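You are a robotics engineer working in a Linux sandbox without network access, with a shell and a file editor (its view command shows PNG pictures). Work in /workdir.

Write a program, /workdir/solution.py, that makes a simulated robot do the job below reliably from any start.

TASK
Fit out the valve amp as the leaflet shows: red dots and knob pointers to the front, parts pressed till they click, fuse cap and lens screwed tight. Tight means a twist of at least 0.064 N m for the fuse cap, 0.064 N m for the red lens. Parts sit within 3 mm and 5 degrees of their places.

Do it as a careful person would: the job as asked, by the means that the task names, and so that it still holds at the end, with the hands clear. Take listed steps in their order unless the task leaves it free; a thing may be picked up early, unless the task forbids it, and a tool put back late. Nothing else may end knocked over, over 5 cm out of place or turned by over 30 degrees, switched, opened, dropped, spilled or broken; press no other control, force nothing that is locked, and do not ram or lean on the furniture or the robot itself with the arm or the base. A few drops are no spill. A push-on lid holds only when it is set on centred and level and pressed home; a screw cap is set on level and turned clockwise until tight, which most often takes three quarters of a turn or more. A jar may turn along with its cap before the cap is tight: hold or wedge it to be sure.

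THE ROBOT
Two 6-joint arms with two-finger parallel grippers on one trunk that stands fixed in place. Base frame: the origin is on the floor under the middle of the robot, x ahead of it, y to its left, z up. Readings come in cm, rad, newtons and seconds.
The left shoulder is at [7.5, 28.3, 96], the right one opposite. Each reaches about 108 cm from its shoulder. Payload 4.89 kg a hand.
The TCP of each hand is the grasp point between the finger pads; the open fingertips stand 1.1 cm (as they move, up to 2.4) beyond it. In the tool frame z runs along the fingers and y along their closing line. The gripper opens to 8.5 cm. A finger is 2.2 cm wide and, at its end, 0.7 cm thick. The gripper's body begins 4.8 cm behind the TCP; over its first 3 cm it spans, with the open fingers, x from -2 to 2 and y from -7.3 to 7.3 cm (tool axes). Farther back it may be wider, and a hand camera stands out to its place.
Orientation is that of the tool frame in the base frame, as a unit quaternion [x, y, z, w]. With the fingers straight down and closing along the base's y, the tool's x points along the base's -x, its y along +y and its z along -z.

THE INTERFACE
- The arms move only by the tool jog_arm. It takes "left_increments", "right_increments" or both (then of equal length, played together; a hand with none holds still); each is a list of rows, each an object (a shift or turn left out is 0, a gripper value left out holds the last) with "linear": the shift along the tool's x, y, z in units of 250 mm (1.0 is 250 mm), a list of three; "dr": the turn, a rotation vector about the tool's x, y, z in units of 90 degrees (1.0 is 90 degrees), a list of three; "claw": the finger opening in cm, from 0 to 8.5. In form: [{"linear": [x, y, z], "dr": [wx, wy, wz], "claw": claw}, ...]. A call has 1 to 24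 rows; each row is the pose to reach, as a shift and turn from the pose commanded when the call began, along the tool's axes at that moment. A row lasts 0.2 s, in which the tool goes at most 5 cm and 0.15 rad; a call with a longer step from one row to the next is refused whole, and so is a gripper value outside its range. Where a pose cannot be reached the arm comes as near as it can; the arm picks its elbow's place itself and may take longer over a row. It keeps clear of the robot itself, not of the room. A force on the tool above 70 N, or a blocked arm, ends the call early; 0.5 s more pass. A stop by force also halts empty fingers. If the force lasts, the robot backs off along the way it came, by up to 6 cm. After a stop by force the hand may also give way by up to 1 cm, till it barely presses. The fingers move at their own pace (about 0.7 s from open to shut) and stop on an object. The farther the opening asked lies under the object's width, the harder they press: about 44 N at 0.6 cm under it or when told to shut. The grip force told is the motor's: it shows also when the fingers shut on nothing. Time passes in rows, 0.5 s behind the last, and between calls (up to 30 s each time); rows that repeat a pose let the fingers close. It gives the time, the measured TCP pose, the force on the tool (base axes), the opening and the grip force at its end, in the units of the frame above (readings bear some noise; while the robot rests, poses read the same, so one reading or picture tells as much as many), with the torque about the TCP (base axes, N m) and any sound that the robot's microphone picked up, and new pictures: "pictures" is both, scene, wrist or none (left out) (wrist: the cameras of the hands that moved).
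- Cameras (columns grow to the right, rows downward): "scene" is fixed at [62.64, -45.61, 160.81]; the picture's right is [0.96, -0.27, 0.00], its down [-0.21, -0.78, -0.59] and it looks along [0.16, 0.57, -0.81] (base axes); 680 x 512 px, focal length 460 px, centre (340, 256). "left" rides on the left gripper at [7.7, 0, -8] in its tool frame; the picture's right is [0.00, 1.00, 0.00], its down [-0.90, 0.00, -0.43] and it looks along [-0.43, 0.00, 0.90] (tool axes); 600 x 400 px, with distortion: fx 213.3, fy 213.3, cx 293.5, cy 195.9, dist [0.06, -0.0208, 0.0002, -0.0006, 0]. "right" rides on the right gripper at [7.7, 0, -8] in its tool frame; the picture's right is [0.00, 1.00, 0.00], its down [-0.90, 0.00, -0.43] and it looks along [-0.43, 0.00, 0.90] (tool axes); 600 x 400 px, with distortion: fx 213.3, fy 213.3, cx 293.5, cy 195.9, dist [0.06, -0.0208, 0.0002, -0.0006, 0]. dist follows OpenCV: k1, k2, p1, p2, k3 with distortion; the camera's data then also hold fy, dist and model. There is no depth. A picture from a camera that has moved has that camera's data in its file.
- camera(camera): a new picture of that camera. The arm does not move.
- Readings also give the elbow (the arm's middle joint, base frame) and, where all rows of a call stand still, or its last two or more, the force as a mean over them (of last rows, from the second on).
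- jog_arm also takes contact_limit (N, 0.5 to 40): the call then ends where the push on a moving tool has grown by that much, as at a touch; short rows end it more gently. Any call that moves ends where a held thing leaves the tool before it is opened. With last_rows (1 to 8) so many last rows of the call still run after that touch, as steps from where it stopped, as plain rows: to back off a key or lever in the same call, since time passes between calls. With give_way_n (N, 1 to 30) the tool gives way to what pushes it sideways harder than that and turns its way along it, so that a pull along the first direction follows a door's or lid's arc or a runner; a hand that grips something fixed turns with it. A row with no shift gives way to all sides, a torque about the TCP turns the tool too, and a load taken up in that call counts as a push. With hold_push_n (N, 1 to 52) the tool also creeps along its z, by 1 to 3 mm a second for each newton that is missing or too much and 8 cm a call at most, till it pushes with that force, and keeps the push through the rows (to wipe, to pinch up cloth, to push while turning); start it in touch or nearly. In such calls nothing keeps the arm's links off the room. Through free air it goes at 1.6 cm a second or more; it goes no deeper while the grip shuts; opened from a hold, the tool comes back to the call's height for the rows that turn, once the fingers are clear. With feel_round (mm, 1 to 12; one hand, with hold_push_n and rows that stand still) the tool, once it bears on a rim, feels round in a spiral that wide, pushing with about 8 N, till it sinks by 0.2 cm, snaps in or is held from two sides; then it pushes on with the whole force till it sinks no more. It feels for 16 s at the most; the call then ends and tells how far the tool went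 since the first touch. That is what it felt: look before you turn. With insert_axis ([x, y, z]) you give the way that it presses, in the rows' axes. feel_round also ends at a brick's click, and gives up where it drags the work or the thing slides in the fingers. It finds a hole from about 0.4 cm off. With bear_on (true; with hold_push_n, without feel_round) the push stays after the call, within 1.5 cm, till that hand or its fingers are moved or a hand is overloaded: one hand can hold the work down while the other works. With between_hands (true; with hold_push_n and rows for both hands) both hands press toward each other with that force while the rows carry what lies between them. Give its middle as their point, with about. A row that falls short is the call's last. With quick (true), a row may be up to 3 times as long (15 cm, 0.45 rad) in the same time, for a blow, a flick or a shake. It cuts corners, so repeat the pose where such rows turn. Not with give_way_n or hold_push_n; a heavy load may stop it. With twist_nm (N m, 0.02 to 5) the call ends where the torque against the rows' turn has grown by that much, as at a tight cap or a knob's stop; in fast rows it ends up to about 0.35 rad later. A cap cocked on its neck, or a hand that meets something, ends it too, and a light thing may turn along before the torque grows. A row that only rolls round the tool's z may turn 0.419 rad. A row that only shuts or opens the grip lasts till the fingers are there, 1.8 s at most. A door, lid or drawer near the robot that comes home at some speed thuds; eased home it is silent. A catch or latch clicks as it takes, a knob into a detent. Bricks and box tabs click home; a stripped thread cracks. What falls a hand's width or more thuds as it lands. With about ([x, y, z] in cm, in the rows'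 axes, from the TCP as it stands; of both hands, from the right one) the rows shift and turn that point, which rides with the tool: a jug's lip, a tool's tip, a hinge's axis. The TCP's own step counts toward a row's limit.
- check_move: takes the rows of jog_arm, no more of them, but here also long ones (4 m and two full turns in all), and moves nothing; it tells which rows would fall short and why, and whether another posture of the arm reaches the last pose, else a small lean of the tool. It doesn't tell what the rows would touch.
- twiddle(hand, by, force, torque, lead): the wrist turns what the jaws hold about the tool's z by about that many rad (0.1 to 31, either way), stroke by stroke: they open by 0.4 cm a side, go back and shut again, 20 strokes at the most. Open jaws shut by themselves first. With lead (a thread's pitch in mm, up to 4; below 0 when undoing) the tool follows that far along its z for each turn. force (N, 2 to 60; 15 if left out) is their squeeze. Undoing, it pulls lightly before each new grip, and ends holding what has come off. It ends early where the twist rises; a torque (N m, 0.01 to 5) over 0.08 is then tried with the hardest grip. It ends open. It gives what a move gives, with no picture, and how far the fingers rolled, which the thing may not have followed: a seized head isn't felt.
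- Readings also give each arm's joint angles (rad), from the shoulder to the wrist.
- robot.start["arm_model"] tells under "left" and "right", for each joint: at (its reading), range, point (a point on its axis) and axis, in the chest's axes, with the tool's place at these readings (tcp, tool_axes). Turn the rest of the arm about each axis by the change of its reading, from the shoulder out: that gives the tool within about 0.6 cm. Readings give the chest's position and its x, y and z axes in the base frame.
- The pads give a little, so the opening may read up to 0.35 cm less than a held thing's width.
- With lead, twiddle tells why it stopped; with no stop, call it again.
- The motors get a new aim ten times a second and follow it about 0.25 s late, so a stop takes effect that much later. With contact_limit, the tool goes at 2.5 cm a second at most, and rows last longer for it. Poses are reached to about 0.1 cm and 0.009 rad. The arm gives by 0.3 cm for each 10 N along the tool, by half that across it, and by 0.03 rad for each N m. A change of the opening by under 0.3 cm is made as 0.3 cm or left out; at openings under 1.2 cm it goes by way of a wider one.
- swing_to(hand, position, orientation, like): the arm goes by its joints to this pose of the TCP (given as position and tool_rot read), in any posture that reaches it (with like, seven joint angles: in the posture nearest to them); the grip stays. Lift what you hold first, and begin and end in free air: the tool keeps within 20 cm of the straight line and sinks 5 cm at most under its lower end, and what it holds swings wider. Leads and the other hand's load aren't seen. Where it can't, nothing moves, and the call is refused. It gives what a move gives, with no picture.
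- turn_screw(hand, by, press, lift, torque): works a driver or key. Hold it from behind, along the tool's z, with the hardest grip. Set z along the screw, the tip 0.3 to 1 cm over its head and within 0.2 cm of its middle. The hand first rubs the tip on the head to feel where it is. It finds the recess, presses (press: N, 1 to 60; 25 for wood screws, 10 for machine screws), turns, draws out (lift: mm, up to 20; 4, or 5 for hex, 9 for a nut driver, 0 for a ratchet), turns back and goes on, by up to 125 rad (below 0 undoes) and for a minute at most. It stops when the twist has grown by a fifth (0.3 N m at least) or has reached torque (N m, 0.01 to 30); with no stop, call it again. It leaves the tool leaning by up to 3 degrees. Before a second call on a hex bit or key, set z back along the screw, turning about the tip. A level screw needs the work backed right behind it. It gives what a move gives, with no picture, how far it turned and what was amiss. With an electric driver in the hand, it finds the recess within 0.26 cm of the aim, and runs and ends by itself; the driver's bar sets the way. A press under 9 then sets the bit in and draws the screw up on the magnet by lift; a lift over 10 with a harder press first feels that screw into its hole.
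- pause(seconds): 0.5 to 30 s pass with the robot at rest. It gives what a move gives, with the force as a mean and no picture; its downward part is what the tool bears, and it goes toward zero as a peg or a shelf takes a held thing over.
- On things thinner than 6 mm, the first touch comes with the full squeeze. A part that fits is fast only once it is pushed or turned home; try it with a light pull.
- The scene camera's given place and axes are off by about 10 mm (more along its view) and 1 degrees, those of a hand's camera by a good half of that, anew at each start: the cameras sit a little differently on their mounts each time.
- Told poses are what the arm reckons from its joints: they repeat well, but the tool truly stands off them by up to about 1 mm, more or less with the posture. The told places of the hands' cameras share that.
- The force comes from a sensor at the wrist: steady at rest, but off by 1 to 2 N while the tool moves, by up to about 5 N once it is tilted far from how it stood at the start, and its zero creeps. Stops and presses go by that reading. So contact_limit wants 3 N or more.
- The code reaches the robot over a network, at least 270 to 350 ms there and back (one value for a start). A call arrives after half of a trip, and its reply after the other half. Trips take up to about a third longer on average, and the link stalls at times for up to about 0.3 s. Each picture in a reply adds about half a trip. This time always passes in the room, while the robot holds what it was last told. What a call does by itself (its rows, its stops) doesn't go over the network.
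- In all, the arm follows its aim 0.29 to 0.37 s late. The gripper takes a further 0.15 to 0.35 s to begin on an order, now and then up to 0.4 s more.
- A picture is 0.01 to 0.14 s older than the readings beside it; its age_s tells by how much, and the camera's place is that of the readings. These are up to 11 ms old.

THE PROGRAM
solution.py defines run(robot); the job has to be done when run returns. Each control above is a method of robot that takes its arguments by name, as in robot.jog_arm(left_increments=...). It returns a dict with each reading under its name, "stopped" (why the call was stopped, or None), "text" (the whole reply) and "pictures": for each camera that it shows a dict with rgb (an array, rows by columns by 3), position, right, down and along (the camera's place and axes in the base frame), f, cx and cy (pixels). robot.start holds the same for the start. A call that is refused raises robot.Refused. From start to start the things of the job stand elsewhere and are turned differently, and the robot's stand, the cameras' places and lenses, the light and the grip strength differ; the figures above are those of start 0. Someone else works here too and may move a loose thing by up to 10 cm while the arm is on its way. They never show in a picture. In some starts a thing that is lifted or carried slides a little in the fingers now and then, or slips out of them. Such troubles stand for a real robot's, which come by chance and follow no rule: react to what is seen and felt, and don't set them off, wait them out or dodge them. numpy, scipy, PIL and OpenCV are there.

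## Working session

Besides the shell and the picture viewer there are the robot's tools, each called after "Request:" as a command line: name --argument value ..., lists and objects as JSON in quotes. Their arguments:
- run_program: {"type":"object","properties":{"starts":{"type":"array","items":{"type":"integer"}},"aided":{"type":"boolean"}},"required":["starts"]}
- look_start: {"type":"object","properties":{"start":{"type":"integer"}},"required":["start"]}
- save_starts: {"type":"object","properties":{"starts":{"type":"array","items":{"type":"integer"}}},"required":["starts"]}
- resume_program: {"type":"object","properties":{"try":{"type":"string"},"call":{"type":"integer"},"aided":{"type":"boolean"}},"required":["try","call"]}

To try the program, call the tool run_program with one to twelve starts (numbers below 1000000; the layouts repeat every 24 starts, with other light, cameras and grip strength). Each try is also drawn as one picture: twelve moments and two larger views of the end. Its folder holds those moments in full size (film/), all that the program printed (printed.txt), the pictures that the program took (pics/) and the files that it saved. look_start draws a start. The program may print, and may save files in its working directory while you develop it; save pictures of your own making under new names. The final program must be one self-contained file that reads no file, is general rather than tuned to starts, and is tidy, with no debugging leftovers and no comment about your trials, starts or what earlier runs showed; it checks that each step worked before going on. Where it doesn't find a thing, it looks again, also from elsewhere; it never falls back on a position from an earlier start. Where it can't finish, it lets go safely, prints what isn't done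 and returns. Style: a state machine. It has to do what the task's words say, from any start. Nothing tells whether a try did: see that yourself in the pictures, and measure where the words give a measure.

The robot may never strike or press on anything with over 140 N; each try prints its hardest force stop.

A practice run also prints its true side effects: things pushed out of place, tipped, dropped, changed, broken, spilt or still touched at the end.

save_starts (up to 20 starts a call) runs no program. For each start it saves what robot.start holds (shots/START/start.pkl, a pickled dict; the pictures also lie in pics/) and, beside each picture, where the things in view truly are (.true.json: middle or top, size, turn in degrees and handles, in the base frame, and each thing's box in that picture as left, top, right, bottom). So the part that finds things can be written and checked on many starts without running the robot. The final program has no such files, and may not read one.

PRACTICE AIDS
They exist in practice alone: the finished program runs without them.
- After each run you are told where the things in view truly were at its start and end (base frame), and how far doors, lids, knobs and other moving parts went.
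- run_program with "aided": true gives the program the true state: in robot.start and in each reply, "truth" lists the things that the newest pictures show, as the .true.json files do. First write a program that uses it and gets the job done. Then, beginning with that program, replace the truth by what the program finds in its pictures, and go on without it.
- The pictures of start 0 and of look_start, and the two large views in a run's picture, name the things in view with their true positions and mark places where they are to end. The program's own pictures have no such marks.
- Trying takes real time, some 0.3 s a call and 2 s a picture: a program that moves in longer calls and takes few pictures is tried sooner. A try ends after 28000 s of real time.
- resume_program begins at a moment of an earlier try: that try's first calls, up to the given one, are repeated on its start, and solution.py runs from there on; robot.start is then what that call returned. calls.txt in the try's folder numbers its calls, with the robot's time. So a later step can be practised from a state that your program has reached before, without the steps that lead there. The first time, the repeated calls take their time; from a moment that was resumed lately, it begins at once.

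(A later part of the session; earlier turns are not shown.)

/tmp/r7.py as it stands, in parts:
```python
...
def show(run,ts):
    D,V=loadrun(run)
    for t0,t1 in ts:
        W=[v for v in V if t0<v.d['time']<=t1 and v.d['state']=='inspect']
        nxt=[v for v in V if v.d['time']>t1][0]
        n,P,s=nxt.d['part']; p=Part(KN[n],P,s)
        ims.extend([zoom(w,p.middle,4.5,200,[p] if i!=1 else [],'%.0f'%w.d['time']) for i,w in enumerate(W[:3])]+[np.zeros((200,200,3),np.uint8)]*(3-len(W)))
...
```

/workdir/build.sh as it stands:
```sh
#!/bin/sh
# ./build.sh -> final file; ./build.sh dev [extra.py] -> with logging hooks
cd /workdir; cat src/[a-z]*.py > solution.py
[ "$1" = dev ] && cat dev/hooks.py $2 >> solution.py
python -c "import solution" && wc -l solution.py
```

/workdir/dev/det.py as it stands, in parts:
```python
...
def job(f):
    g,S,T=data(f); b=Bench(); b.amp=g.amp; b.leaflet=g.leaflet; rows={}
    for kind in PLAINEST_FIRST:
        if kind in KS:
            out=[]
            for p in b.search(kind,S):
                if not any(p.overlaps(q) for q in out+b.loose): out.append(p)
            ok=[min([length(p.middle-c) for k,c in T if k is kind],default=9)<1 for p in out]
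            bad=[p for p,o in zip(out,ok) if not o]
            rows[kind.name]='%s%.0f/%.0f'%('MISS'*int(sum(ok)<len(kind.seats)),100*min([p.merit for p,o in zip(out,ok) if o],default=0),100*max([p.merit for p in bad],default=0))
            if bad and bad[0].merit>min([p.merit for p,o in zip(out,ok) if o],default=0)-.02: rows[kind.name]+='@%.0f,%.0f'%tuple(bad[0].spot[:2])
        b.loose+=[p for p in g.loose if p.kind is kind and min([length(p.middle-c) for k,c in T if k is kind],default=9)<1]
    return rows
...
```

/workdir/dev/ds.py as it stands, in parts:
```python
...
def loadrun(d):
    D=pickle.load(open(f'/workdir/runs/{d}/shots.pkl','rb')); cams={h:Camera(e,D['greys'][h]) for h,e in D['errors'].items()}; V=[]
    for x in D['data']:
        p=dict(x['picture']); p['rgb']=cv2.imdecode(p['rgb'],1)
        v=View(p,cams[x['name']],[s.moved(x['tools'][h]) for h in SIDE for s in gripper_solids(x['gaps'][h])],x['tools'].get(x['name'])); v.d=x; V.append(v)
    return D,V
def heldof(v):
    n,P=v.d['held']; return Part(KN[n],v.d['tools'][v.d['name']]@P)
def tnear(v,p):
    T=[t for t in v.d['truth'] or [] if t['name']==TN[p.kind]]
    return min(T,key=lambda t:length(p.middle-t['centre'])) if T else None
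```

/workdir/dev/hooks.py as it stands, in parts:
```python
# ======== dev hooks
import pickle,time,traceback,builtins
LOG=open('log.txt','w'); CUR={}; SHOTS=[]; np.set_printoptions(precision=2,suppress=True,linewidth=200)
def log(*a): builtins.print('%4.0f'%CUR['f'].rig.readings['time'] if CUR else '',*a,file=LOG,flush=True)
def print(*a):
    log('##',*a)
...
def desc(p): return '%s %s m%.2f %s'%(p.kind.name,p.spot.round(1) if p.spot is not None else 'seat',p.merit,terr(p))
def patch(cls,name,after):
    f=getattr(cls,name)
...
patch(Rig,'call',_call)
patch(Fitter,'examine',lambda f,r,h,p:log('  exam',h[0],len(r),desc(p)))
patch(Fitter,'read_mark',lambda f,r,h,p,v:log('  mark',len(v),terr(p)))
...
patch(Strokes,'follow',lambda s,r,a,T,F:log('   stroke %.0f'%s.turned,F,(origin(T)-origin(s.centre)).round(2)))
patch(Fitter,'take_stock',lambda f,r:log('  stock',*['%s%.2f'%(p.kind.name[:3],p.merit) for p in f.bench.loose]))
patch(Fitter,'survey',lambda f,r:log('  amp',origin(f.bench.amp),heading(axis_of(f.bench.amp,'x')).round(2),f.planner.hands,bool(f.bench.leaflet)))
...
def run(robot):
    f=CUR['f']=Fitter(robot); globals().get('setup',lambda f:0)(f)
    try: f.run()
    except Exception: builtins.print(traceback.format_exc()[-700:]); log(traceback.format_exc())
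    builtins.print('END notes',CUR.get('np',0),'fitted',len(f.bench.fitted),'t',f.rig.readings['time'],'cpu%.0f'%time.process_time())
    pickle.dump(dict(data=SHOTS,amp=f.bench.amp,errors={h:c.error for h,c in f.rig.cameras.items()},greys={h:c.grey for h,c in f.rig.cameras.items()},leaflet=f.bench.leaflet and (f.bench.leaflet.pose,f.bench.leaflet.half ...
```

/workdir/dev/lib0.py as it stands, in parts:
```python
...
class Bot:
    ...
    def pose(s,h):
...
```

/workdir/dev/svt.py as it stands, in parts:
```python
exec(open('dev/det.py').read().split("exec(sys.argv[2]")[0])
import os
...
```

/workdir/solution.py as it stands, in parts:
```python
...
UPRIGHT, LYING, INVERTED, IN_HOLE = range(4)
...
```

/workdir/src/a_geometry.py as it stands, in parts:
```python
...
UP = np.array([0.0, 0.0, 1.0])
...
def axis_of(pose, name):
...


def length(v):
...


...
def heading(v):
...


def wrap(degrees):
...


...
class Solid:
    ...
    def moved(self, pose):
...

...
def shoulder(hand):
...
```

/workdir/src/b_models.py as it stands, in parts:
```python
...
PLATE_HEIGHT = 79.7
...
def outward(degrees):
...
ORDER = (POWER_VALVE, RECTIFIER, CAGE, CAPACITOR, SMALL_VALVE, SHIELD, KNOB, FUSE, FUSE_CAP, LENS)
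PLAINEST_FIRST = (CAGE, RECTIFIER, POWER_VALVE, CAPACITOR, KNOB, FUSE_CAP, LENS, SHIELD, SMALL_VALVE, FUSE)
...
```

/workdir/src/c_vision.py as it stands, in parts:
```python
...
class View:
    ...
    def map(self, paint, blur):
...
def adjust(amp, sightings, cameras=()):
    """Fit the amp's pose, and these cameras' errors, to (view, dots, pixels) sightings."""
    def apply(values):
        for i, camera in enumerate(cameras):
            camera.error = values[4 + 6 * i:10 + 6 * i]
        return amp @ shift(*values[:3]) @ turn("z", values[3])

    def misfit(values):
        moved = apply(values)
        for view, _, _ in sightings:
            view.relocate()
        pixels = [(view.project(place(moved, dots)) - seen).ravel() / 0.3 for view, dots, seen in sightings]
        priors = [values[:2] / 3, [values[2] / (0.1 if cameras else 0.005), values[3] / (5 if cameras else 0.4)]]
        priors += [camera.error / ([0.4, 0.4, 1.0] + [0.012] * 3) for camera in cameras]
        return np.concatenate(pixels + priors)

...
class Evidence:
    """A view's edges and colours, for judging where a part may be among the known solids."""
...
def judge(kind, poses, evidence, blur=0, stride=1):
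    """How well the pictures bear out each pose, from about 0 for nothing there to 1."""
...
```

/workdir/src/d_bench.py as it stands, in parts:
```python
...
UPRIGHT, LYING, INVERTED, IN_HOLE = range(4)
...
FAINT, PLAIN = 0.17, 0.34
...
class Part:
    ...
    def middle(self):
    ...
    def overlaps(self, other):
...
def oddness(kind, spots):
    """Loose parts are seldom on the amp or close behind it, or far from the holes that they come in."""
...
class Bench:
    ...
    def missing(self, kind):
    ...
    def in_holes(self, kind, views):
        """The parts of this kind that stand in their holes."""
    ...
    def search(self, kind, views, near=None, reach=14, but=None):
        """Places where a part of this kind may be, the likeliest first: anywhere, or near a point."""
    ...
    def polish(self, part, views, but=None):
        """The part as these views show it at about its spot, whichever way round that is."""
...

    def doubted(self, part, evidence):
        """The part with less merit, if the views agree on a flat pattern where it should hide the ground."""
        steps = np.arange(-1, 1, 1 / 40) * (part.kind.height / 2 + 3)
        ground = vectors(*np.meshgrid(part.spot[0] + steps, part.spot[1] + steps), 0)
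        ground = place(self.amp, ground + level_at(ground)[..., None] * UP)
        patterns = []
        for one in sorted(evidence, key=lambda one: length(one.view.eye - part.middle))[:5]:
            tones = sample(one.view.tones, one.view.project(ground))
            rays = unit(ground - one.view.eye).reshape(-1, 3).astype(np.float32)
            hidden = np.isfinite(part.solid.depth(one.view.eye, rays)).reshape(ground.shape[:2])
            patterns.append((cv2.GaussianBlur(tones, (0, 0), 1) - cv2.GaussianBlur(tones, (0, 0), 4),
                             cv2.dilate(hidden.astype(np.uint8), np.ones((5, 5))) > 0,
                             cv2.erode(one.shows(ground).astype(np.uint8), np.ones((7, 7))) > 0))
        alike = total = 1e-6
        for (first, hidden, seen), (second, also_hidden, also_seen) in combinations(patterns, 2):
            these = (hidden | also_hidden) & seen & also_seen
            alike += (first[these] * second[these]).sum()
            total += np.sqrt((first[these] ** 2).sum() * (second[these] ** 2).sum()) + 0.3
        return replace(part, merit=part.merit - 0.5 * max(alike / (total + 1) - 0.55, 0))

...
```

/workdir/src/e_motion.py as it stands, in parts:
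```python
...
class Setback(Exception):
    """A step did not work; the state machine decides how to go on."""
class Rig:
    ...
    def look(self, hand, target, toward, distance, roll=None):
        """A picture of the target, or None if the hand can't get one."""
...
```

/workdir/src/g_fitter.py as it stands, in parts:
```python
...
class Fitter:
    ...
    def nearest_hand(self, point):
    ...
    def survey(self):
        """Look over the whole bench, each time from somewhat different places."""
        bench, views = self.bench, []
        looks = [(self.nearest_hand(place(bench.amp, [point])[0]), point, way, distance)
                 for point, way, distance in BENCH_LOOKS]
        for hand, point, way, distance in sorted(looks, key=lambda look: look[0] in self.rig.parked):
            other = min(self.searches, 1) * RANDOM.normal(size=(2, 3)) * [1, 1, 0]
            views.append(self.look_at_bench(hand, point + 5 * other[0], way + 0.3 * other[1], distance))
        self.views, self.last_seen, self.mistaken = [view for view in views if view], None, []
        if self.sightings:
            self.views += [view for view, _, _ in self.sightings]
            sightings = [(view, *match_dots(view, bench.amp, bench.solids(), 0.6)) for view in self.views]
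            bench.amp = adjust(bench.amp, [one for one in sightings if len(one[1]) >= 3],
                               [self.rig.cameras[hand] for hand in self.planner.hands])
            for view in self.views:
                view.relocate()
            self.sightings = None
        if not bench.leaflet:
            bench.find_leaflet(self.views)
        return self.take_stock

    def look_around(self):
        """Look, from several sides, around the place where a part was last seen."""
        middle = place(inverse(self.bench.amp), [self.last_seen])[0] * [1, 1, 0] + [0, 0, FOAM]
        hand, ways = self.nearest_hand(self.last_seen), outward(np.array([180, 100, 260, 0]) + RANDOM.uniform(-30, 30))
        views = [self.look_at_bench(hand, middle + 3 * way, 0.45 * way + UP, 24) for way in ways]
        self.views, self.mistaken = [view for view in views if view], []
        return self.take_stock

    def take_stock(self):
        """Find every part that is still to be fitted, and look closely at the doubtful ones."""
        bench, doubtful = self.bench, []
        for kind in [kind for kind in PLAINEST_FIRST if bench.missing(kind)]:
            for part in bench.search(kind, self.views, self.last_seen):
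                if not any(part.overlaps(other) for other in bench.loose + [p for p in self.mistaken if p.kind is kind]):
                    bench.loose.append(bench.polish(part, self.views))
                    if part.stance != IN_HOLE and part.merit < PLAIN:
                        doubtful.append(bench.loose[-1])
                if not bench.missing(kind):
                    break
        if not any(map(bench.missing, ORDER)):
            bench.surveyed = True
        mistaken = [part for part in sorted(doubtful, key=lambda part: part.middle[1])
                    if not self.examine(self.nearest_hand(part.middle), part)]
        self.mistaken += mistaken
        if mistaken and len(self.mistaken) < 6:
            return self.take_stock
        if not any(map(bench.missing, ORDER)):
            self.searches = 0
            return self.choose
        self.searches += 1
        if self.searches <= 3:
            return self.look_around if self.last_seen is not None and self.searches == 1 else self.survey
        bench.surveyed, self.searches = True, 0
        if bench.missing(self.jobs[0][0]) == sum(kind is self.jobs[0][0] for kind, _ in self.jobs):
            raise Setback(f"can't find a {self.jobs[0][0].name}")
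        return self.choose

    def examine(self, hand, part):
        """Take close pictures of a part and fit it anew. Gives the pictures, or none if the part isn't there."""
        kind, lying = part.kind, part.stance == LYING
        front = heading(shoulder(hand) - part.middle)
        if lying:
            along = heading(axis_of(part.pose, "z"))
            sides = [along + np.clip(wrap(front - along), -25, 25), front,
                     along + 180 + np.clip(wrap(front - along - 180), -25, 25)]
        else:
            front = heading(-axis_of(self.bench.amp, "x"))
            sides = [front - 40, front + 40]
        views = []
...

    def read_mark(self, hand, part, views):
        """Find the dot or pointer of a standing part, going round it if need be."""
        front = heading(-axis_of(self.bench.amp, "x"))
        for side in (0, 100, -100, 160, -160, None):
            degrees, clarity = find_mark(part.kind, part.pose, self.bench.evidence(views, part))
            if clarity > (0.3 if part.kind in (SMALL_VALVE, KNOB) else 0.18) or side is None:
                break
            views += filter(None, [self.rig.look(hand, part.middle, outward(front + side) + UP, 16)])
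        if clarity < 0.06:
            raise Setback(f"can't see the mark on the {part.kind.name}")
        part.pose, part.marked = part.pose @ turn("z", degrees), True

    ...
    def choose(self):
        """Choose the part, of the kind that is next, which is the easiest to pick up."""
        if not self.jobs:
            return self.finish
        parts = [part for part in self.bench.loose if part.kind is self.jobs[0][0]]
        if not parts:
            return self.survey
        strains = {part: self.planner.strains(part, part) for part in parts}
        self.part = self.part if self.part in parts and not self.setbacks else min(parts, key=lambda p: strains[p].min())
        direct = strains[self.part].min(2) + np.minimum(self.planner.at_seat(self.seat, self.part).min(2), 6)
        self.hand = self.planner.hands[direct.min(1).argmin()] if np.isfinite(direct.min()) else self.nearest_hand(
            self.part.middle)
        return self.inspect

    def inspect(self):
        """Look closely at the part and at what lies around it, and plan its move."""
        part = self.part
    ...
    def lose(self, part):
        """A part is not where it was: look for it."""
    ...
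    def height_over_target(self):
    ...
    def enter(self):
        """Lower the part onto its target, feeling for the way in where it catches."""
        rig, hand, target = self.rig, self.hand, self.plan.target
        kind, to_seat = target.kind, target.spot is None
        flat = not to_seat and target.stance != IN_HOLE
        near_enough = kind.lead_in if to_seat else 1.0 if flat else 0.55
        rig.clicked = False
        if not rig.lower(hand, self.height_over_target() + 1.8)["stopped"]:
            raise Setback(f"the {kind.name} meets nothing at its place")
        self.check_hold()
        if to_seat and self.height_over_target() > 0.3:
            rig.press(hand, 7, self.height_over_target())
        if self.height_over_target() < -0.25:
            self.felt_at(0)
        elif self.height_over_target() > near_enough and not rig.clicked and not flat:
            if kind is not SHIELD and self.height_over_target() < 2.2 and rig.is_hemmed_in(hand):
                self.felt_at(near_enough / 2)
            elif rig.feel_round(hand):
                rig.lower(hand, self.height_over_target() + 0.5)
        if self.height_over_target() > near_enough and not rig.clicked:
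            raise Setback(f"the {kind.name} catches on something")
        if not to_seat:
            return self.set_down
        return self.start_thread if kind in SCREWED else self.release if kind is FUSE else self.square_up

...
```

```bash
cd /workdir && grep -n -i "shield" runs/020_start0/log.txt | head -8; awk '/small valve fitted/{n++} n>=3' runs/020_start0/log.txt | sed -n 1,75p | cut -c1-170
```

```text
2: 124   exam r 0 shield [-10.6 -24.6   0.    0.    0.    0. ] m0.23 ERR[ 0.01 -0.02  0.08] tilt0
5: 166   exam r 3 shield [ -9.9 -28.5  89.9   1.   -0.    1.7] m0.20 ERR[ 0.65 -3.87 -1.44] tilt0
102: 965   exam r 3 shield [ -9.9 -28.3  90.2   1.   -0.1   4.1] m0.19 ERR[ 0.64 -3.71 -1.51] tilt0
104:1000 ## pick: missed the shield
105:1021   exam r 0 shield [ -9.9 -28.3  90.2   1.   -0.1   4.1] m0.19 ERR[ 0.64 -3.71 -1.51] tilt0
106:1021 ## the shield is no longer where it was
107:1051   exam r 3 shield [ -9.9 -28.  451.7   1.   -0.1  -2. ] m0.19 ERR[ 0.65 -3.34 -1.52] tilt0
109:1064   exam r 3 shield [ -9.9 -28.5 452.1   1.   -0.1  -0.3] m0.19 ERR[ 0.64 -3.89 -1.48] tilt0
 946 ## small valve fitted
 965   exam r 3 shield [ -9.9 -28.3  90.2   1.   -0.1   4.1] m0.19 ERR[ 0.64 -3.71 -1.51] tilt0
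 965   plan 14.1 left tilt90 lean4 tip2.0 w 2.9 -> [ -9.  33. 270.   1.   0.   0.]
1000 ## pick: missed the shield
1021   exam r 0 shield [ -9.9 -28.3  90.2   1.   -0.1   4.1] m0.19 ERR[ 0.64 -3.71 -1.51] tilt0
1021 ## the shield is no longer where it was
1051   exam r 3 shield [ -9.9 -28.  451.7   1.   -0.1  -2. ] m0.19 ERR[ 0.65 -3.34 -1.52] tilt0
1051   stock kno0.48 kno0.44 kno0.44 kno0.39 fus0.56 len0.40 shi0.42 shi0.37 fus0.26 shi0.19
1064   exam r 3 shield [ -9.9 -28.5 452.1   1.   -0.1  -0.3] m0.19 ERR[ 0.64 -3.89 -1.48] tilt0
1064   plan 14.0 left tilt60 lean33 tip2.8 w 2.9 -> [ -1.5  30.  180.    0.    0.    0. ]
1089    call 7 F [-1.9 -0.9 -0.4] M0.040 gap 4.72   the force on the tool change
1090 ## pick: touched something at the shield
1111   exam r 3 shield [-10.6 -28.7 452.2   1.    0.1  -4.2] m0.21 ERR[ 0.01 -4.04 -1.29] tilt0
1111   plan 10.6 left tilt45 lean43 tip2.7 w 2.9 -> None
1152   held ERR[ 0.63 -1.04 -4.15] tilt88
1160    call 4.5 F [-1.7 -0.7  0.3] M0.090 gap 3.08 over2.49  the force on the tool change
1168    press 2@2.36 4@2.25 6@2.24 0@2.26 
1176    call 8 4 F [-1.4 -1.1  6.9] M0.110 gap 3.0 over-2.20  None : [-0.93, 0.11, -4.54]
1178    press 2@-2.20 
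1183    call F [-0.4 -1.5 -1.2] M0.100 gap 3.44  thud None
1191    call 4.5 F [-0.5 -0.3 -0.4] M0.010 gap 0.0   the force on the tool change
1212    press 4@87.15 11@87.15 15@86.97 20@86.83 24@86.73 30@86.64 35@86.52 38@86.35 44@86.25 48@86.14 -1@86.25 
1221    call 7 F [ 0.  -0.4 -1.4] M0.100 gap 3.52   the force on the tool change
1223 ## press_on_top: the shield does not click home
1226    call F [-0.5 -0.5 -1.6] M0.040 gap 2.08 over6.43 pop None
1226 ## the shield is no longer where it was
1243   stock kno0.48 kno0.44 kno0.44 kno0.39 fus0.56 len0.40 shi0.42 shi0.37 fus0.26 shi0.41
1260   exam l 3 shield [ -3.8  20.  269.9   1.   -0.5  -7.8] m0.36 ERR[0.01 0.1  0.05] tilt90
1260   plan 14.6 left tilt90 lean15 tip4.7 w 2.9 -> [ -9.  33. 270.   1.   0.   0.]
1294   held ERR[0.06 0.05 0.05] tilt91
1302    call 4.5 F [ 0.   0.1 -0.2] M0.010 gap 2.8 over-0.00  the force on the tool change
1322   exam l 3 shield [ -8.3  33.  269.7   1.   -0.1   0.2] m0.44 ERR[0.04 0.07 0.04] tilt90
1322   plan 9.4 left tilt45 lean45 tip1.6 w 2.9 -> None
1354   held ERR[-0.04  0.04 -0.  ] tilt1
1363    call 4.5 F [ 3.1 -2.9 -0.6] M0.110 gap 2.88 over0.72  the force on the tool change
1373    press 1@0.51 -0@0.25 2@0.09 7@0.08 -1@0.10 
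1382    press 5@0.08 13@0.06 18@0.06 24@-0.06 0@-0.06 click
1387 ## shield fitted
1409   exam r 3 shield [ 17.3 -24.6  29.5   1.   -0.1  -0.7] m0.46 ERR[0.02 0.03 0.  ] tilt90
1409   plan 15.6 right tilt105 lean16 tip1.3 w 2.9 -> [ -9.5 -34.   90.    1.    0.    0. ]
1444   held ERR[ 0.02 -0.09 -0.06] tilt91
1451    call 4.5 F [ 0.7 -0.6  0.7] M0.040 gap 2.88 over-0.16  the force on the tool change
1470   exam r 3 shield [ -9.2 -34.   88.7   1.   -0.   -0.2] m0.36 ERR[ 0.13 -0.02  0.06] tilt90
1470   plan 9.7 left tilt38 lean52 tip3.6 w 2.9 -> None
1512   held ERR[-0.04 -0.   -0.02] tilt1
1521    call 4.5 F [ 0.7 -0.8  0.5] M0.040 gap 2.8 over0.03  the force on the tool change
1528    press 5@0.02 12@-0.00 16@-0.10 0@-0.09 click
1533 ## shield fitted
1552   exam r 3 shield [  6.5 -19.3  74.4   1.   -0.   -0.2] m0.35 ERR[ 0.08 -0.05  0.07] tilt90
1552   plan 15.6 right tilt105 lean15 tip3.9 w 2.9 -> [ -9.5 -34.   90.    1.    0.    0. ]
1585   held ERR[ 0.07 -0.04 -0.05] tilt90
1592    call 4.5 F [-0.1  0.4 -0.1] M0.000 gap 2.76 over-0.14  the force on the tool change
1610   exam r 3 shield [ -9.4 -34.   86.2   1.   -0.1  -0.3] m0.32 ERR[ 0.24 -0.07  0.04] tilt90
1610   plan 9.9 right tilt45 lean45 tip3.6 w 2.9 -> None
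1628    call 7 F [-0.9  0.5  1.6] M0.040 gap 4.72   the force on the tool change
1639   held ERR[-0.28 -0.01  0.17] tilt1
1648    call 4.5 F [-1.1  0.2 -0.3] M-0.040 gap 2.8 over1.41  the force on the tool change
1653    press 5@1.41 6@1.41 -0@1.41 
1660    call 8 4 F [-1.1  0.  -0.3] M-0.020 gap 2.76 over0.18  it sank and bears again, or   [-0.24, -0.04, -1.24]
1661    call 4.5 F [-1.2  0.1  0.1] M-0.040 gap 2.76 over0.18  the force on the tool change
1669    press 6@0.16 10@0.15 14@0.04 2@0.05 click
1673 ## shield fitted
1683   exam r 2 knob [  2.9 -30.8   0.    0.   -0.    0. ] m0.43 ERR[0.02 0.1  0.07] tilt0 yaw-165.0
1683   mark 2 ERR[0.02 0.1  0.07] tilt0 yaw0.0
1683   plan 4.6 right tilt15 lean15 tip0.9 w 2.0 -> None
1706   held mark [-2.3  0.4] ERR[-0.01  0.01  0.22] tilt5 yaw-0.9
1713    call 4.5 F [ 0.9 -0.1 -0.9] M-0.050 gap 1.96 over0.66  the force on the tool change
1720    press 0@0.38 2@0.29 5@0.26 -0@0.29 
1722   held mark [-0.12  0.39] ERR[-0.06 -0.01  0.15] tilt3 yaw-1.5
1732    press 5@0.26 10@0.25 15@0.22 20@0.14 -1@0.13 click
1736 ## knob fitted
1746   exam r 2 knob [  2.8 -25.5   0.    0.   -0.    0. ] m0.45 ERR[-0.01 -0.05  0.06] tilt0 yaw-140.0
1746   mark 2 ERR[-0.01 -0.05  0.06] tilt0 yaw-5.9
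1746   plan 4.1 right tilt0 lean0 tip0.5 w 2.0 -> None
1769   held mark [4.35 0.39] ERR[ 0.   -0.04 -0.01] tilt0 yaw-1.7
```

```bash
cd /workdir && awk '/small valve fitted/{n++} n>=3' runs/020_start5/log.txt | grep -B3 "touched" | head -24 | cut -c1-170; cat > dev/heldm.py <<'E'
exec(open('dev/ds.py').read())
R={}
for d in ['017_start0','017_start12','018_start22','020_start0','020_start22','020_start5']:
    D,V=loadrun(d)
    for v in V:
        if v.d['held'] and v.d['state'] in('line_up','lift','recover'):
            p=heldof(v); t=tnear(v,p); e=length(p.middle-t['centre']) if t else -1
            ev=[Evidence(v,[])]
            R.setdefault((p.kind.name,v.d['state']=='lift'),[]).append((judge(p.kind,p.pose[None],ev,1.5)[0],e,d[4:],v.d['time']))
for k,X in R.items(): print(k,len(X),'med%.2f'%np.median([x[0] for x in X]),*['%.2f(e%.1f)'%x[:2] for x in sorted(X)[:5]],'| BAD',*['%.2f(e%.1f)'%x[:2] for x in sorted(X) if x[1]>.6])
E
python dev/heldm.py
```

```text
1687   exam r 3 shield [ -9.4 -29.8 249.8   1.   -0.    0.5] m0.30 ERR[ 0.    0.04 -0.1 ] tilt90
1687   plan 10.2 right tilt38 lean53 tip2.7 w 2.9 -> None
1712    call 7 F [-1.   1.1  1.4] M-0.200 gap 4.73   the force on the tool change
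1714 ## pick: touched something at the shield
1738   exam l 3 shield [ -9.4 -29.8 248.    1.   -0.1   0.3] m0.34 ERR[ 0.04 -0.02 -0.15] tilt90
1738   plan 10.6 right tilt45 lean45 tip2.7 w 2.9 -> None
1767    call 7 F [-1.2  0.8  1.4] M-0.160 gap 4.73   the force on the tool change
1769 ## pick: touched something at the shield
('power valve', True) 10 med0.31 0.25(e0.1) 0.26(e0.0) 0.28(e0.1) 0.31(e0.1) 0.31(e0.1) | BAD
('power valve', False) 10 med0.26 0.23(e0.2) 0.24(e0.1) 0.24(e0.2) 0.25(e0.2) 0.26(e0.0) | BAD
('rectifier', True) 5 med0.29 0.27(e0.0) 0.28(e0.0) 0.29(e0.1) 0.29(e0.1) 0.31(e0.2) | BAD
('rectifier', False) 5 med0.23 0.21(e0.1) 0.22(e0.1) 0.23(e0.1) 0.26(e0.1) 0.27(e0.1) | BAD
('cage', True) 5 med0.28 0.19(e-1.0) 0.26(e-1.0) 0.28(e-1.0) 0.28(e-1.0) 0.30(e-1.0) | BAD
('cage', False) 5 med0.18 0.06(e-1.0) 0.13(e-1.0) 0.18(e-1.0) 0.19(e-1.0) 0.21(e-1.0) | BAD
('capacitor', True) 24 med0.21 0.07(e0.2) 0.07(e0.2) 0.10(e0.2) 0.11(e0.1) 0.12(e0.1) | BAD
('capacitor', False) 24 med0.17 -0.02(e0.0) -0.00(e0.2) 0.02(e0.1) 0.04(e0.3) 0.04(e0.1) | BAD
('small valve', True) 15 med0.30 0.19(e0.1) 0.20(e0.2) 0.25(e0.1) 0.26(e0.1) 0.27(e0.2) | BAD
('small valve', False) 15 med0.25 0.13(e0.2) 0.16(e0.1) 0.18(e0.2) 0.19(e0.2) 0.20(e0.1) | BAD
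('shield', True) 63 med0.33 -0.30(e0.0) -0.27(e0.0) -0.02(e4.3) 0.02(e0.0) 0.12(e0.3) | BAD -0.02(e4.3)
('shield', False) 65 med0.26 -0.31(e0.1) -0.24(e0.1) -0.19(e4.3) -0.19(e0.1) -0.10(e0.2) | BAD -0.19(e4.3)
('knob', True) 8 med0.22 0.06(e0.1) 0.09(e0.1) 0.16(e0.1) 0.21(e0.1) 0.24(e0.1) | BAD
('knob', False) 8 med0.09 -0.09(e0.1) -0.07(e0.2) 0.09(e0.1) 0.09(e0.0) 0.10(e0.1) | BAD
('fuse', True) 3 med-0.09 -0.11(e0.1) -0.09(e0.1) -0.00(e0.1) | BAD
('fuse', False) 3 med-0.14 -0.22(e0.1) -0.14(e0.1) 0.03(e0.1) | BAD
('fuse cap', True) 10 med0.13 -0.01(e0.1) 0.01(e0.3) 0.02(e0.1) 0.04(e0.2) 0.06(e0.1) | BAD
('fuse cap', False) 16 med0.15 0.03(e0.3) 0.04(e0.1) 0.10(e0.9) 0.10(e0.1) 0.10(e-1.0) | BAD 0.10(e0.9) 0.13(e1.6) 0.14(e1.6) 0.30(e2.6)
('lens', True) 1 med0.35 0.35(e-1.0) | BAD
('lens', False) 1 med0.17 0.17(e-1.0) | BAD
```

```bash
cd /workdir && python - <<'E'
s=open('src/g_fitter.py').read()
s=s.replace("self.views, self.last_seen, self.mistaken = [view for view in views if view], None, []","self.views, self.last_seen = [view for view in views if view], None")
s=s.replace("self.views, self.mistaken = [view for view in views if view], []","self.views = [view for view in views if view]")
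a=s.index("    def take_stock(self):"); b=s.index("    def read_mark(")
s=s[:a]+'''    def take_stock(self):
        """Find every part that is still to be fitted, and look closely at the doubtful ones."""
        bench, mistakes = self.bench, len(self.mistaken)
        while True:
            doubtful = [part for kind in PLAINEST_FIRST for part in self.gather(kind)]
            bench.surveyed |= not any(map(bench.missing, ORDER))
            mistaken = [part for part in sorted(doubtful, key=lambda part: part.middle[1])
                        if not self.examine(self.nearest_hand(part.middle), part)]
            self.mistaken += mistaken
            if not mistaken or len(self.mistaken) > mistakes + 5:
                break
        if not any(map(bench.missing, ORDER)):
            self.searches = 0
            return self.choose
        self.searches += 1
        if self.searches == 3:
            self.mistaken = []
        if self.searches <= 3:
            return self.look_around if self.last_seen is not None and self.searches == 1 else self.survey
        bench.surveyed, self.searches = True, 0
        if not any(part.kind is self.jobs[0][0] for part in bench.loose):
            raise Setback(f"can't find a {self.jobs[0][0].name}")
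        return self.choose

    def gather(self, kind):
        """Note down the missing parts of a kind that the views show. Gives those that need a closer look."""
        bench, found, rival = self.bench, [], 0

        def is_new(part):
            return not any(map(part.overlaps, bench.loose + [other for other in self.mistaken if other.kind is kind]))

        if bench.missing(kind):
            bench.loose += list(filter(is_new, bench.in_holes(kind, self.views)))[:bench.missing(kind)]
        for part in filter(is_new, bench.search(kind, self.views, self.last_seen) if bench.missing(kind) else []):
            if not bench.missing(kind):
                rival = part.merit
                break
            found.append(bench.polish(part, self.views))
            bench.loose.append(found[-1])
        return [part for part in found if part.merit - oddness(kind, part.spot) < max(PLAIN, rival + 0.06)]

    def examine(self, hand, part):
        """Take close pictures of a part and fit it anew. Gives the pictures, or none if the part isn't there."""
        kind, bench = part.kind, self.bench
        front = heading(shoulder(hand) - part.middle)
        if part.stance == LYING:
            along = heading(axis_of(part.pose, "z"))
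            sides = [along + np.clip(wrap(front - along), -25, 25), front,
                     along + 180 + np.clip(wrap(front - along - 180), -25, 25)]
        else:
            front = heading(-axis_of(bench.amp, "x"))
            sides = [front - 40, front + 40]
        views, found = [], None
        for side in sides + [front - 90, front + 90, front]:
            way = (0.3 if side == front else 0.8) * outward(side) + UP
            views += filter(None, [self.rig.look(hand, part.middle, way, 13 + 0.8 * kind.height)])
            if len(views) >= len(sides):
                found = bench.best_fit(part, views)
                if found.merit < FAINT or found.lead > 0.05:
                    break
        if not views:
            raise Setback(f"can't get a look at the {kind.name}")
        found = found or bench.best_fit(part, views)
        if found.merit < FAINT:
            bench.loose.remove(part)
            return []
        part.pose, part.spot, part.merit, part.marked = found.pose, found.spot, found.merit, False
        return views

'''+s[b:]
s=s.replace('''        part = self.part
        views = self.examine(self.hand, part)
        if not views:
            return self.lose(part)
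''','''        part = self.part
        if part.misses >= 4 and part.merit < PLAIN:
            self.mistaken.append(part)
            return self.lose(part)
        views = self.examine(self.hand, part)
        if not views:
            return self.lose(part)
''')
s=s.replace('''        if self.height_over_target() > near_enough and not rig.clicked:
            raise Setback(f"the {kind.name} catches on something")
''','''        if self.height_over_target() > near_enough and not rig.clicked:
            raise Setback(f"the {kind.name} catches on something")
        if self.height_over_target() < -1:
            raise Setback(f"the {kind.name} goes past its place")
''')
open('src/g_fitter.py','w').write(s)
s=open('src/d_bench.py').read()
s=s.replace('''    def doubted(self''','''    def best_fit(self, part, views):
        """The part as these close views show it, even if it rests otherwise than was thought, or a little aside."""
        fits = [self.polish(part, views)]
        if fits[0].merit < PLAIN and (part.stance != IN_HOLE or fits[0].merit < FAINT):
            others = self.search(part.kind, views, part.middle, 5, part)
            others = [other for other in others if not any(other.overlaps(p) for p in self.loose if p is not part)]
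            fits += [self.polish(other, views, part) for other in others[:1] if other.merit > fits[0].merit + 0.03]
        return max(fits, key=lambda fit: fit.merit)

    def doubted(self''')
open('src/d_bench.py','w').write(s)
s=open('src/c_vision.py').read()
s=s.replace("priors = [values[:2] / 3, [values[2] / (0.1 if cameras else 0.005), values[3] / (5 if cameras else 0.4)]]",
 "priors = [values[:2] / 3, [(moved[2, 3] - height) / give[0], values[3] / give[1]]]")
s=s.replace('''    def apply(values):
        for i, camera''','''    height, give = (PLATE_HEIGHT, (0.03, 5)) if cameras else (amp[2, 3], (0.005, 0.4))

    def apply(values):
        for i, camera''')
open('src/c_vision.py','w').write(s)
E
grep -h " amp " runs/01[5-9]*/log.txt runs/020*/log.txt | awk '{$1="";print}' | sort | uniq | head -20
```

```text
 amp [76.42 8.43 79.81] -0.19 ['left', 'right'] True
 amp [76.43 8.42 79.79] -0.1 ['left', 'right'] True
 amp [76.43 8.42 79.83] -0.17 ['left', 'right'] True
 amp [76.43 8.44 79.82] -0.17 ['left', 'right'] True
 amp [76.48 18.51 79.59] -0.06 ['left', 'right'] True
 amp [76.48 8.48 79.72] -0.05 ['left', 'right'] True
 amp [76.48 8.48 79.74] -0.08 ['left', 'right'] True
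 amp [81.48 8.5 79.74] -0.04 ['left', 'right'] True
 amp [81.48 8.52 79.76] -0.01 ['left', 'right'] True
 amp [81.49 8.5 79.7 ] -0.03 ['left', 'right'] True
 amp [81.49 8.51 79.7 ] -0.03 ['left', 'right'] True
 amp [81.49 8.51 79.71] 0.01 ['left', 'right'] True
 amp [81.49 8.51 79.73] -0.0 ['left', 'right'] True
```

```bash
cd /workdir && tail -qn1 runs/020*/printed.txt; wc -l runs/020*/calls.txt; python - <<'E'
s=open('dev/hooks.py').read()
s=s.replace("'cpu%.0f'%time.process_time())","'cpu%.0f'%time.process_time(),'MB',resource.getrusage(0).ru_maxrss//1024)").replace("import pickle,time,","import resource,pickle,time,")
s=s.replace("log('  exam',h[0],len(r),desc(p))","log('  exam',h[0],len(r),desc(p))")
s=s.replace("patch(Fitter,'take_stock',lambda f,r:log('  stock',*['%s%.2f'%(p.kind.name[:3],p.merit) for p in f.bench.loose]))","patch(Fitter,'take_stock',lambda f,r:log('  stock',*['%s%.0f'%(p.kind.name[:3],100*p.merit) for p in f.bench.loose],*[desc(p) for p in f.bench.loose if p.stance not in (IN_HOLE,UPRIGHT)][:0]))")
open('dev/hooks.py','w').write(s)
s=open('dev/det.py').read()
s=s.replace("for p in b.search(kind,S):","for p in b.in_holes(kind,S)+(b.search(kind,S) if len(b.in_holes(kind,S))<len(kind.seats) or os.environ.get('ALL') else []):")
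open('dev/det.py','w').write(s)
E
MORE=1 python dev/det.py small_valve,capacitor,fuse,power_valve,rectifier; ./build.sh dev; python -c "import ast;ast.parse(open('solution.py').read())"; free -m; nproc
```

```text
END notes 5 fitted 19 t 2528.9 cpu217
END notes 14 fitted 11 t 1661.1 cpu287
END notes 15 fitted 11 t 2911.9 cpu397
 1251 runs/020_start0/calls.txt
  175 runs/020_start12/calls.txt
  742 runs/020_start22/calls.txt
 1315 runs/020_start5/calls.txt
 3483 total
small valve MISS33/24 17/22@-19,35 32/0 36/0 36/0 34/0 34/0 36/0 31/0 31/0 26/0 30/0 28/0 34/0 29/0 27/0 32/0 32/0
capacitor   29/0 34/0 33/0 29/0 31/17 30/0 22/0 31/0 30/0 35/0 28/0 28/0 30/0 32/0 28/0 31/0 29/0 29/0
fuse        24/0 35/0 34/0 34/0 33/0 37/0 35/0 33/0 31/0 30/0 35/0 31/0 24/0 29/0 26/0 27/0 29/0 26/0
power valve 42/0 39/0 37/0 39/0 36/0 38/0 39/0 37/0 40/0 38/0 37/0 35/0 33/0 36/0 38/0 32/0 38/0 34/0
rectifier   39/0 40/0 38/0 34/0 28/0 37/0 37/0 38/0 40/0 38/0 37/0 35/0 33/0 30/0 38/0 34/0 39/0 36/0
2240 solution.py
               total        used        free      shared  buff/cache   available
Mem:            3984         469        3008          13         731        3515
Swap:              0           0           0
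2
```

```bash
cd /workdir && (nohup sh -c 'while true; do echo $(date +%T) $(free -m | awk "/Mem/{print \$3}") $(ps -eo rss,pcpu,comm --sort=-rss | sed -n 2,8p | awk "{printf \"%d/%s/%s \", \$1/1024,\$2,\$3}"); sleep 30; done' > /tmp/mem.log 2>&1 &)
```

```text
(no output)
```

Request:
run_program --starts '[22,5,12,16,17,21]' --aided true

```text
start 22: the program ran to its end; ended at 2390 s after 1134 calls; force stops 0; side effects: none; picture: runs/021_start22/film.png
truly, at the start (base frame, cm): mains fuse middle [68.0, -12.5, 76.1], turned -90.0 degrees; black power valve middle [83.5, 43.5, 79.2], turned -65.0 degrees; black power valve middle [83.5, 37.0, 79.2], turned -120.0 degrees; brown rectifier valve middle [83.5, 30.5, 79.2], turned -75.0 degrees; can capacitor middle [69.7, 39.6, 77.0], turned 85.0 degrees; can capacitor middle [70.5, 52.7, 75.6], turned 176.0 degrees; small valve middle [68.5, 43.0, 77.5], turned -70.0 degrees; valve shield middle [68.0, -17.8, 75.9], turned -20.0 degrees; small valve middle [68.5, 37.0, 77.5], turned -115.0 degrees; valve shield middle [92.7, -17.3, 75.4], turned 172.0 degrees; small valve middle [68.5, 31.0, 77.5], turned -60.0 degrees; valve shield middle [84.6, -17.5, 75.9], turned -134.0 degrees; cream knob middle [81.0, -12.5, 75.3], turned -67.0 degrees; cream knob middle [79.3, -16.9, 75.3], turned -130.0 degrees; cream knob middle [79.3, -22.3, 75.3], turned -105.0 degrees; cream knob middle [73.8, -11.5, 75.3], turned -40.0 degrees
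truly, at the end (base frame, cm): black power valve middle [82.3, 20.1, 84.3], turned -90.0 degrees; black power valve middle [82.3, 14.3, 84.3], turned -90.0 degrees; brown rectifier valve middle [82.3, 8.5, 84.3], turned -91.0 degrees; can capacitor middle [74.5, 2.7, 83.3], turned -91.0 degrees; can capacitor middle [74.5, -3.7, 83.3], turned -91.0 degrees; small valve middle [74.6, 20.7, 82.6], turned -91.0 degrees; valve shield middle [74.6, 20.7, 82.8], turned -117.0 degrees; small valve middle [74.5, 9.5, 82.6], turned -91.0 degrees; valve shield middle [74.5, 9.5, 82.8], turned -179.0 degrees; small valve middle [74.5, 15.1, 82.6], turned -92.0 degrees; valve shield middle [74.5, 15.1, 82.8], turned 130.0 degrees; cream knob middle [68.9, 6.0, 80.8], turned -91.0 degrees; cream knob middle [68.9, 16.0, 80.8], turned -90.0 degrees; cream knob middle [69.0, 21.0, 80.8], turned -91.0 degrees; cream knob middle [68.9, 11.0, 80.8], turned -92.0 degrees; fuse cap middle [68.9, -4.5, 82.2], turned -58.0 degrees
506 enter: the capacitor catches on something
1162 the shield has slid in the fingers
1258 the shield has slid in the fingers
END notes 3 fitted 19 t 2390.3 cpu152 MB 1803

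start 5: the program did not end by itself; ended at 392 s after 197 calls; force stops 0; side effects: va guard is still touched; picture: runs/021_start5/film.png
truly, at the start (base frame, cm): mains fuse middle [68.0, -2.5, 76.1], turned -90.0 degrees; black power valve middle [83.5, 53.5, 79.2], turned -65.0 degrees; black power valve middle [83.5, 47.0, 79.2], turned -120.0 degrees; brown rectifier valve middle [83.5, 40.5, 79.2], turned -75.0 degrees; can capacitor middle [70.3, 62.1, 75.6], turned -8.0 degrees; can capacitor middle [81.8, 63.8, 75.6], turned 167.0 degrees; small valve middle [68.5, 53.0, 77.5], turned -70.0 degrees; valve shield middle [85.3, -1.5, 77.4], turned -90.0 degrees; small valve middle [68.5, 47.0, 77.5], turned -115.0 degrees; valve shield middle [67.3, -11.4, 75.9], turned -156.0 degrees; small valve middle [68.5, 41.0, 77.5], turned -60.0 degrees; valve shield middle [68.9, -6.0, 75.9], turned 4.0 degrees; cream knob middle [79.3, -1.5, 75.3], turned -60.0 degrees; cream knob middle [79.3, -6.9, 75.3], turned -130.0 degrees; cream knob middle [79.3, -12.3, 75.3], turned -105.0 degrees; cream knob middle [73.8, -1.5, 75.3], turned -40.0 degrees
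truly, at the end (base frame, cm): mains fuse middle [68.0, -2.5, 76.1], turned -90.0 degrees; black power valve middle [82.3, 24.3, 84.3], turned -89.0 degrees; black power valve middle [82.3, 30.1, 84.3], turned -89.0 degrees; brown rectifier valve middle [82.3, 18.5, 84.3], turned -88.0 degrees; can capacitor middle [70.3, 62.1, 75.6], turned -8.0 degrees; can capacitor middle [81.8, 63.8, 75.6], turned 167.0 degrees; small valve middle [68.5, 53.0, 77.5], turned -70.0 degrees; valve shield middle [85.3, -1.5, 77.4], turned -90.0 degrees; small valve middle [68.5, 47.0, 77.5], turned -115.0 degrees; valve shield middle [67.0, -11.3, 75.9], turned 159.0 degrees; small valve middle [68.5, 41.0, 77.5], turned -60.0 degrees; valve shield middle [68.9, -5.7, 75.9], turned 91.0 degrees; cream knob middle [79.3, -1.5, 75.3], turned -60.0 degrees; cream knob middle [79.3, -6.9, 75.3], turned -130.0 degrees; cream knob middle [79.3, -12.3, 75.3], turned -105.0 degrees; cream knob middle [73.8, -1.5, 75.3], turned -40.0 degrees

start 12: the program ran to its end; ended at 2110 s after 1022 calls; force stops 0; side effects: none; picture: runs/021_start12/film.png
truly, at the start (base frame, cm): mains fuse middle [68.0, -12.5, 76.1], turned -90.0 degrees; black power valve middle [83.5, 43.5, 79.2], turned -65.0 degrees; black power valve middle [83.5, 37.0, 79.2], turned -120.0 degrees; brown rectifier valve middle [83.5, 30.5, 79.2], turned -75.0 degrees; can capacitor middle [73.1, 51.7, 75.6], turned -174.0 degrees; can capacitor middle [76.5, 33.5, 78.2], turned -55.0 degrees; small valve middle [68.5, 43.0, 77.5], turned -70.0 degrees; valve shield middle [69.1, -17.4, 75.9], turned 62.0 degrees; small valve middle [68.5, 37.0, 77.5], turned -115.0 degrees; valve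 shield middle [85.3, -13.2, 75.9], turned -153.0 degrees; small valve middle [68.5, 31.0, 77.5], turned -60.0 degrees; valve shield middle [94.1, -19.6, 75.4], turned 22.0 degrees; cream knob middle [79.3, -11.5, 75.3], turned -60.0 degrees; cream knob middle [79.3, -16.9, 75.3], turned -130.0 degrees; cream knob middle [79.3, -22.3, 75.3], turned -105.0 degrees; cream knob middle [73.8, -11.5, 75.3], turned -40.0 degrees
truly, at the end (base frame, cm): black power valve middle [82.3, 20.1, 84.3], turned -89.0 degrees; black power valve middle [82.3, 14.3, 84.3], turned -90.0 degrees; brown rectifier valve middle [82.3, 8.5, 84.3], turned -91.0 degrees; can capacitor middle [74.5, -3.7, 83.3], turned -90.0 degrees; can capacitor middle [74.5, 2.7, 83.3], turned -90.0 degrees; small valve middle [74.5, 15.1, 82.6], turned -90.0 degrees; valve shield middle [74.5, 20.7, 82.8], turned -139.0 degrees; valve shield middle [74.5, 15.1, 82.8], turned -108.0 degrees; small valve middle [74.5, 20.7, 82.6], turned -91.0 degrees; valve shield middle [74.5, 9.5, 82.8], turned 153.0 degrees; cream knob middle [68.9, 6.0, 80.8], turned -91.0 degrees; cream knob middle [68.9, 11.0, 80.8], turned -89.0 degrees; cream knob middle [68.9, 21.0, 80.8], turned -91.0 degrees; cream knob middle [68.9, 16.0, 80.8], turned -91.0 degrees; fuse cap middle [68.9, -4.5, 82.2], turned 32.0 degrees; red lens middle [68.9, 0.9, 80.8], turned 39.0 degrees
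1173 the shield has slid in the fingers
1255 pick: the knob does not show at its place
END notes 2 fitted 19 t 2109.3 cpu143 MB 971

start 16: the program ran to its end; ended at 2246 s after 1102 calls; force stops 0; side effects: none; picture: runs/021_start16/film.png
truly, at the start (base frame, cm): mains fuse middle [35.7, -60.5, 76.1], turned -135.0 degrees; black power valve middle [86.3, -31.8, 79.2], turned -110.0 degrees; black power valve middle [81.7, -36.4, 79.2], turned -165.0 degrees; brown rectifier valve middle [77.1, -41.0, 79.2], turned -120.0 degrees; can capacitor middle [90.4, -22.1, 75.6], turned -45.0 degrees; can capacitor middle [89.0, -14.3, 75.6], turned -135.0 degrees; small valve middle [75.3, -21.6, 77.5], turned -115.0 degrees; valve shield middle [46.0, -75.0, 75.9], turned 52.0 degrees; small valve middle [71.1, -25.8, 77.5], turned -160.0 degrees; valve shield middle [48.8, -83.0, 75.4], turned 21.0 degrees; small valve middle [66.8, -30.1, 77.5], turned -105.0 degrees; valve shield middle [40.9, -89.7, 75.4], turned -115.0 degrees; cream knob middle [44.4, -67.7, 75.3], turned -105.0 degrees; cream knob middle [40.6, -71.6, 75.3], turned -175.0 degrees; cream knob middle [36.8, -75.4, 75.3], turned -150.0 degrees; cream knob middle [40.5, -63.9, 75.3], turned -85.0 degrees
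truly, at the end (base frame, cm): black power valve middle [64.8, -51.6, 84.3], turned -135.0 degrees; black power valve middle [68.9, -47.5, 84.3], turned -135.0 degrees; brown rectifier valve middle [60.7, -55.7, 84.3], turned -135.0 degrees; can capacitor middle [51.1, -54.3, 83.4], turned -135.0 degrees; can capacitor middle [46.5, -58.9, 83.3], turned -134.0 degrees; small valve middle [59.8, -45.5, 82.6], turned -135.0 degrees; valve shield middle [59.8, -45.5, 82.8], turned -60.0 degrees; small valve middle [55.9, -49.5, 82.6], turned -135.0 degrees; valve shield middle [63.8, -41.6, 82.8], turned -164.0 degrees; small valve middle [63.8, -41.6, 82.6], turned -135.0 degrees; valve shield middle [55.9, -49.5, 82.8], turned 74.0 degrees; cream knob middle [49.4, -48.0, 80.8], turned -135.0 degrees; cream knob middle [56.5, -41.0, 80.8], turned -133.0 degrees; cream knob middle [60.0, -37.4, 80.8], turned -134.0 degrees; cream knob middle [53.0, -44.5, 80.8], turned -136.0 degrees; fuse cap middle [42.0, -55.5, 82.2], turned 76.0 degrees
910 line_up: the mark on the small valve does not show at its place
1021 carry: the right arm did not get through: stopped in row 6 (right hand): the held thing le
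1023 the shield is no longer where it was
1099 the shield has slid in the fingers
1099 line_up: the shield does not sit right in the fingers
1236 lift: the shield has slipped out
END notes 7 fitted 19 t 2245.7 cpu178 MB 1244

start 17: the program ran to its end; ended at 276 s after 136 calls; force stops 0; side effects: none; picture: runs/021_start17/film.png
truly, at the start (base frame, cm): mains fuse middle [78.0, -7.5, 76.1], turned -90.0 degrees; black power valve middle [93.5, 48.5, 79.2], turned -65.0 degrees; black power valve middle [93.5, 42.0, 79.2], turned -120.0 degrees; brown rectifier valve middle [93.5, 35.5, 79.2], turned -75.0 degrees; can capacitor middle [82.4, 46.3, 76.1], turned 1.0 degrees; can capacitor middle [79.2, 59.1, 75.6], turned 28.0 degrees; small valve middle [78.5, 48.0, 77.5], turned -70.0 degrees; valve shield middle [100.7, -12.5, 75.4], turned -91.0 degrees; small valve middle [78.5, 42.0, 77.5], turned -115.0 degrees; valve shield middle [102.5, -20.4, 75.4], turned 89.0 degrees; small valve middle [78.5, 36.0, 77.5], turned -60.0 degrees; valve shield middle [95.3, -17.3, 77.4], turned -90.0 degrees; cream knob middle [89.3, -6.5, 75.3], turned -60.0 degrees; cream knob middle [89.3, -11.9, 75.3], turned -130.0 degrees; cream knob middle [89.3, -17.3, 75.3], turned -105.0 degrees; cream knob middle [83.8, -6.5, 75.3], turned -40.0 degrees
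truly, at the end (base frame, cm): mains fuse middle [78.0, -7.5, 76.1], turned -90.0 degrees; black power valve middle [93.5, 48.5, 79.2], turned -65.0 degrees; black power valve middle [93.5, 42.0, 79.2], turned -120.0 degrees; brown rectifier valve middle [93.5, 35.5, 79.2], turned -75.0 degrees; can capacitor middle [82.4, 46.3, 76.1], turned 1.0 degrees; can capacitor middle [79.2, 59.1, 75.6], turned 28.0 degrees; small valve middle [78.5, 48.0, 77.5], turned -70.0 degrees; valve shield middle [100.7, -12.5, 75.4], turned -91.0 degrees; small valve middle [78.5, 42.0, 77.5], turned -115.0 degrees; valve shield middle [102.5, -20.4, 75.4], turned 89.0 degrees; small valve middle [78.5, 36.0, 77.5], turned -60.0 degrees; valve shield middle [95.3, -17.3, 77.4], turned -90.0 degrees; cream knob middle [89.3, -6.5, 75.3], turned -60.0 degrees; cream knob middle [89.3, -11.9, 75.3], turned -130.0 degrees; cream knob middle [83.8, -6.5, 75.3], turned -40.0 degrees; fuse cap middle [83.5, -11.9, 75.6], turned -90.0 degrees
174 take_stock: can't get a look at the capacitor
184 inspect: no way to move the power valve
196 inspect: no way to move the power valve
206 inspect: no way to move the power valve
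217 inspect: no way to move the power valve
228 inspect: no way to move the power valve
END notes 11 fitted 0 t 276.3 cpu45 MB 570

start 21: the program ran to its end; ended at 969 s after 531 calls; force stops 0; side effects: none; picture: runs/021_start21/film.png
truly, at the start (base frame, cm): mains fuse middle [73.0, -2.5, 76.1], turned -90.0 degrees; black power valve middle [88.5, 53.5, 79.2], turned -65.0 degrees; black power valve middle [88.5, 47.0, 79.2], turned -120.0 degrees; brown rectifier valve middle [88.5, 40.5, 79.2], turned -75.0 degrees; can capacitor middle [81.0, 57.0, 78.1], turned 141.0 degrees; can capacitor middle [80.9, 63.5, 75.6], turned -36.0 degrees; small valve middle [73.5, 53.0, 77.5], turned -70.0 degrees; valve shield middle [98.2, -15.1, 75.4], turned 54.0 degrees; small valve middle [73.5, 47.0, 77.5], turned -115.0 degrees; valve shield middle [95.9, -2.5, 75.4], turned -90.0 degrees; small valve middle [73.5, 41.0, 77.5], turned -60.0 degrees; valve shield middle [90.3, -12.3, 77.4], turned -90.0 degrees; cream knob middle [84.3, -1.5, 75.3], turned -60.0 degrees; cream knob middle [84.3, -6.9, 75.3], turned -130.0 degrees; cream knob middle [84.3, -12.3, 75.3], turned -105.0 degrees; cream knob middle [78.8, -1.5, 75.3], turned -40.0 degrees
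truly, at the end (base frame, cm): mains fuse middle [73.0, -2.5, 76.1], turned -90.0 degrees; black power valve middle [87.3, 24.3, 84.3], turned -91.0 degrees; black power valve middle [87.3, 30.1, 84.3], turned -91.0 degrees; brown rectifier valve middle [87.3, 18.5, 84.3], turned -92.0 degrees; can capacitor middle [81.0, 57.0, 78.1], turned 141.0 degrees; can capacitor middle [80.9, 63.5, 75.6], turned -36.0 degrees; small valve middle [73.5, 53.0, 77.5], turned -70.0 degrees; valve shield middle [98.2, -15.1, 75.4], turned 54.0 degrees; small valve middle [73.5, 47.0, 77.5], turned -115.0 degrees; valve shield middle [95.9, -2.5, 75.4], turned -90.0 degrees; small valve middle [73.5, 41.0, 77.5], turned -60.0 degrees; valve shield middle [90.3, -12.3, 77.4], turned -90.0 degrees; cream knob middle [84.3, -1.5, 75.3], turned -60.0 degrees; cream knob middle [84.3, -6.9, 75.3], turned -130.0 degrees; cream knob middle [84.3, -12.3, 75.3], turned -105.0 degrees; cream knob middle [78.8, -1.5, 75.3], turned -40.0 degrees
594 the capacitor is no longer where it was
649 inspect: can't see the mark on the capacitor
683 inspect: can't see the mark on the capacitor
717 inspect: can't see the mark on the capacitor
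759 inspect: can't see the mark on the capacitor
789 inspect: can't see the mark on the capacitor
END notes 12 fitted 4 t 969.2 cpu92 MB 1912
```

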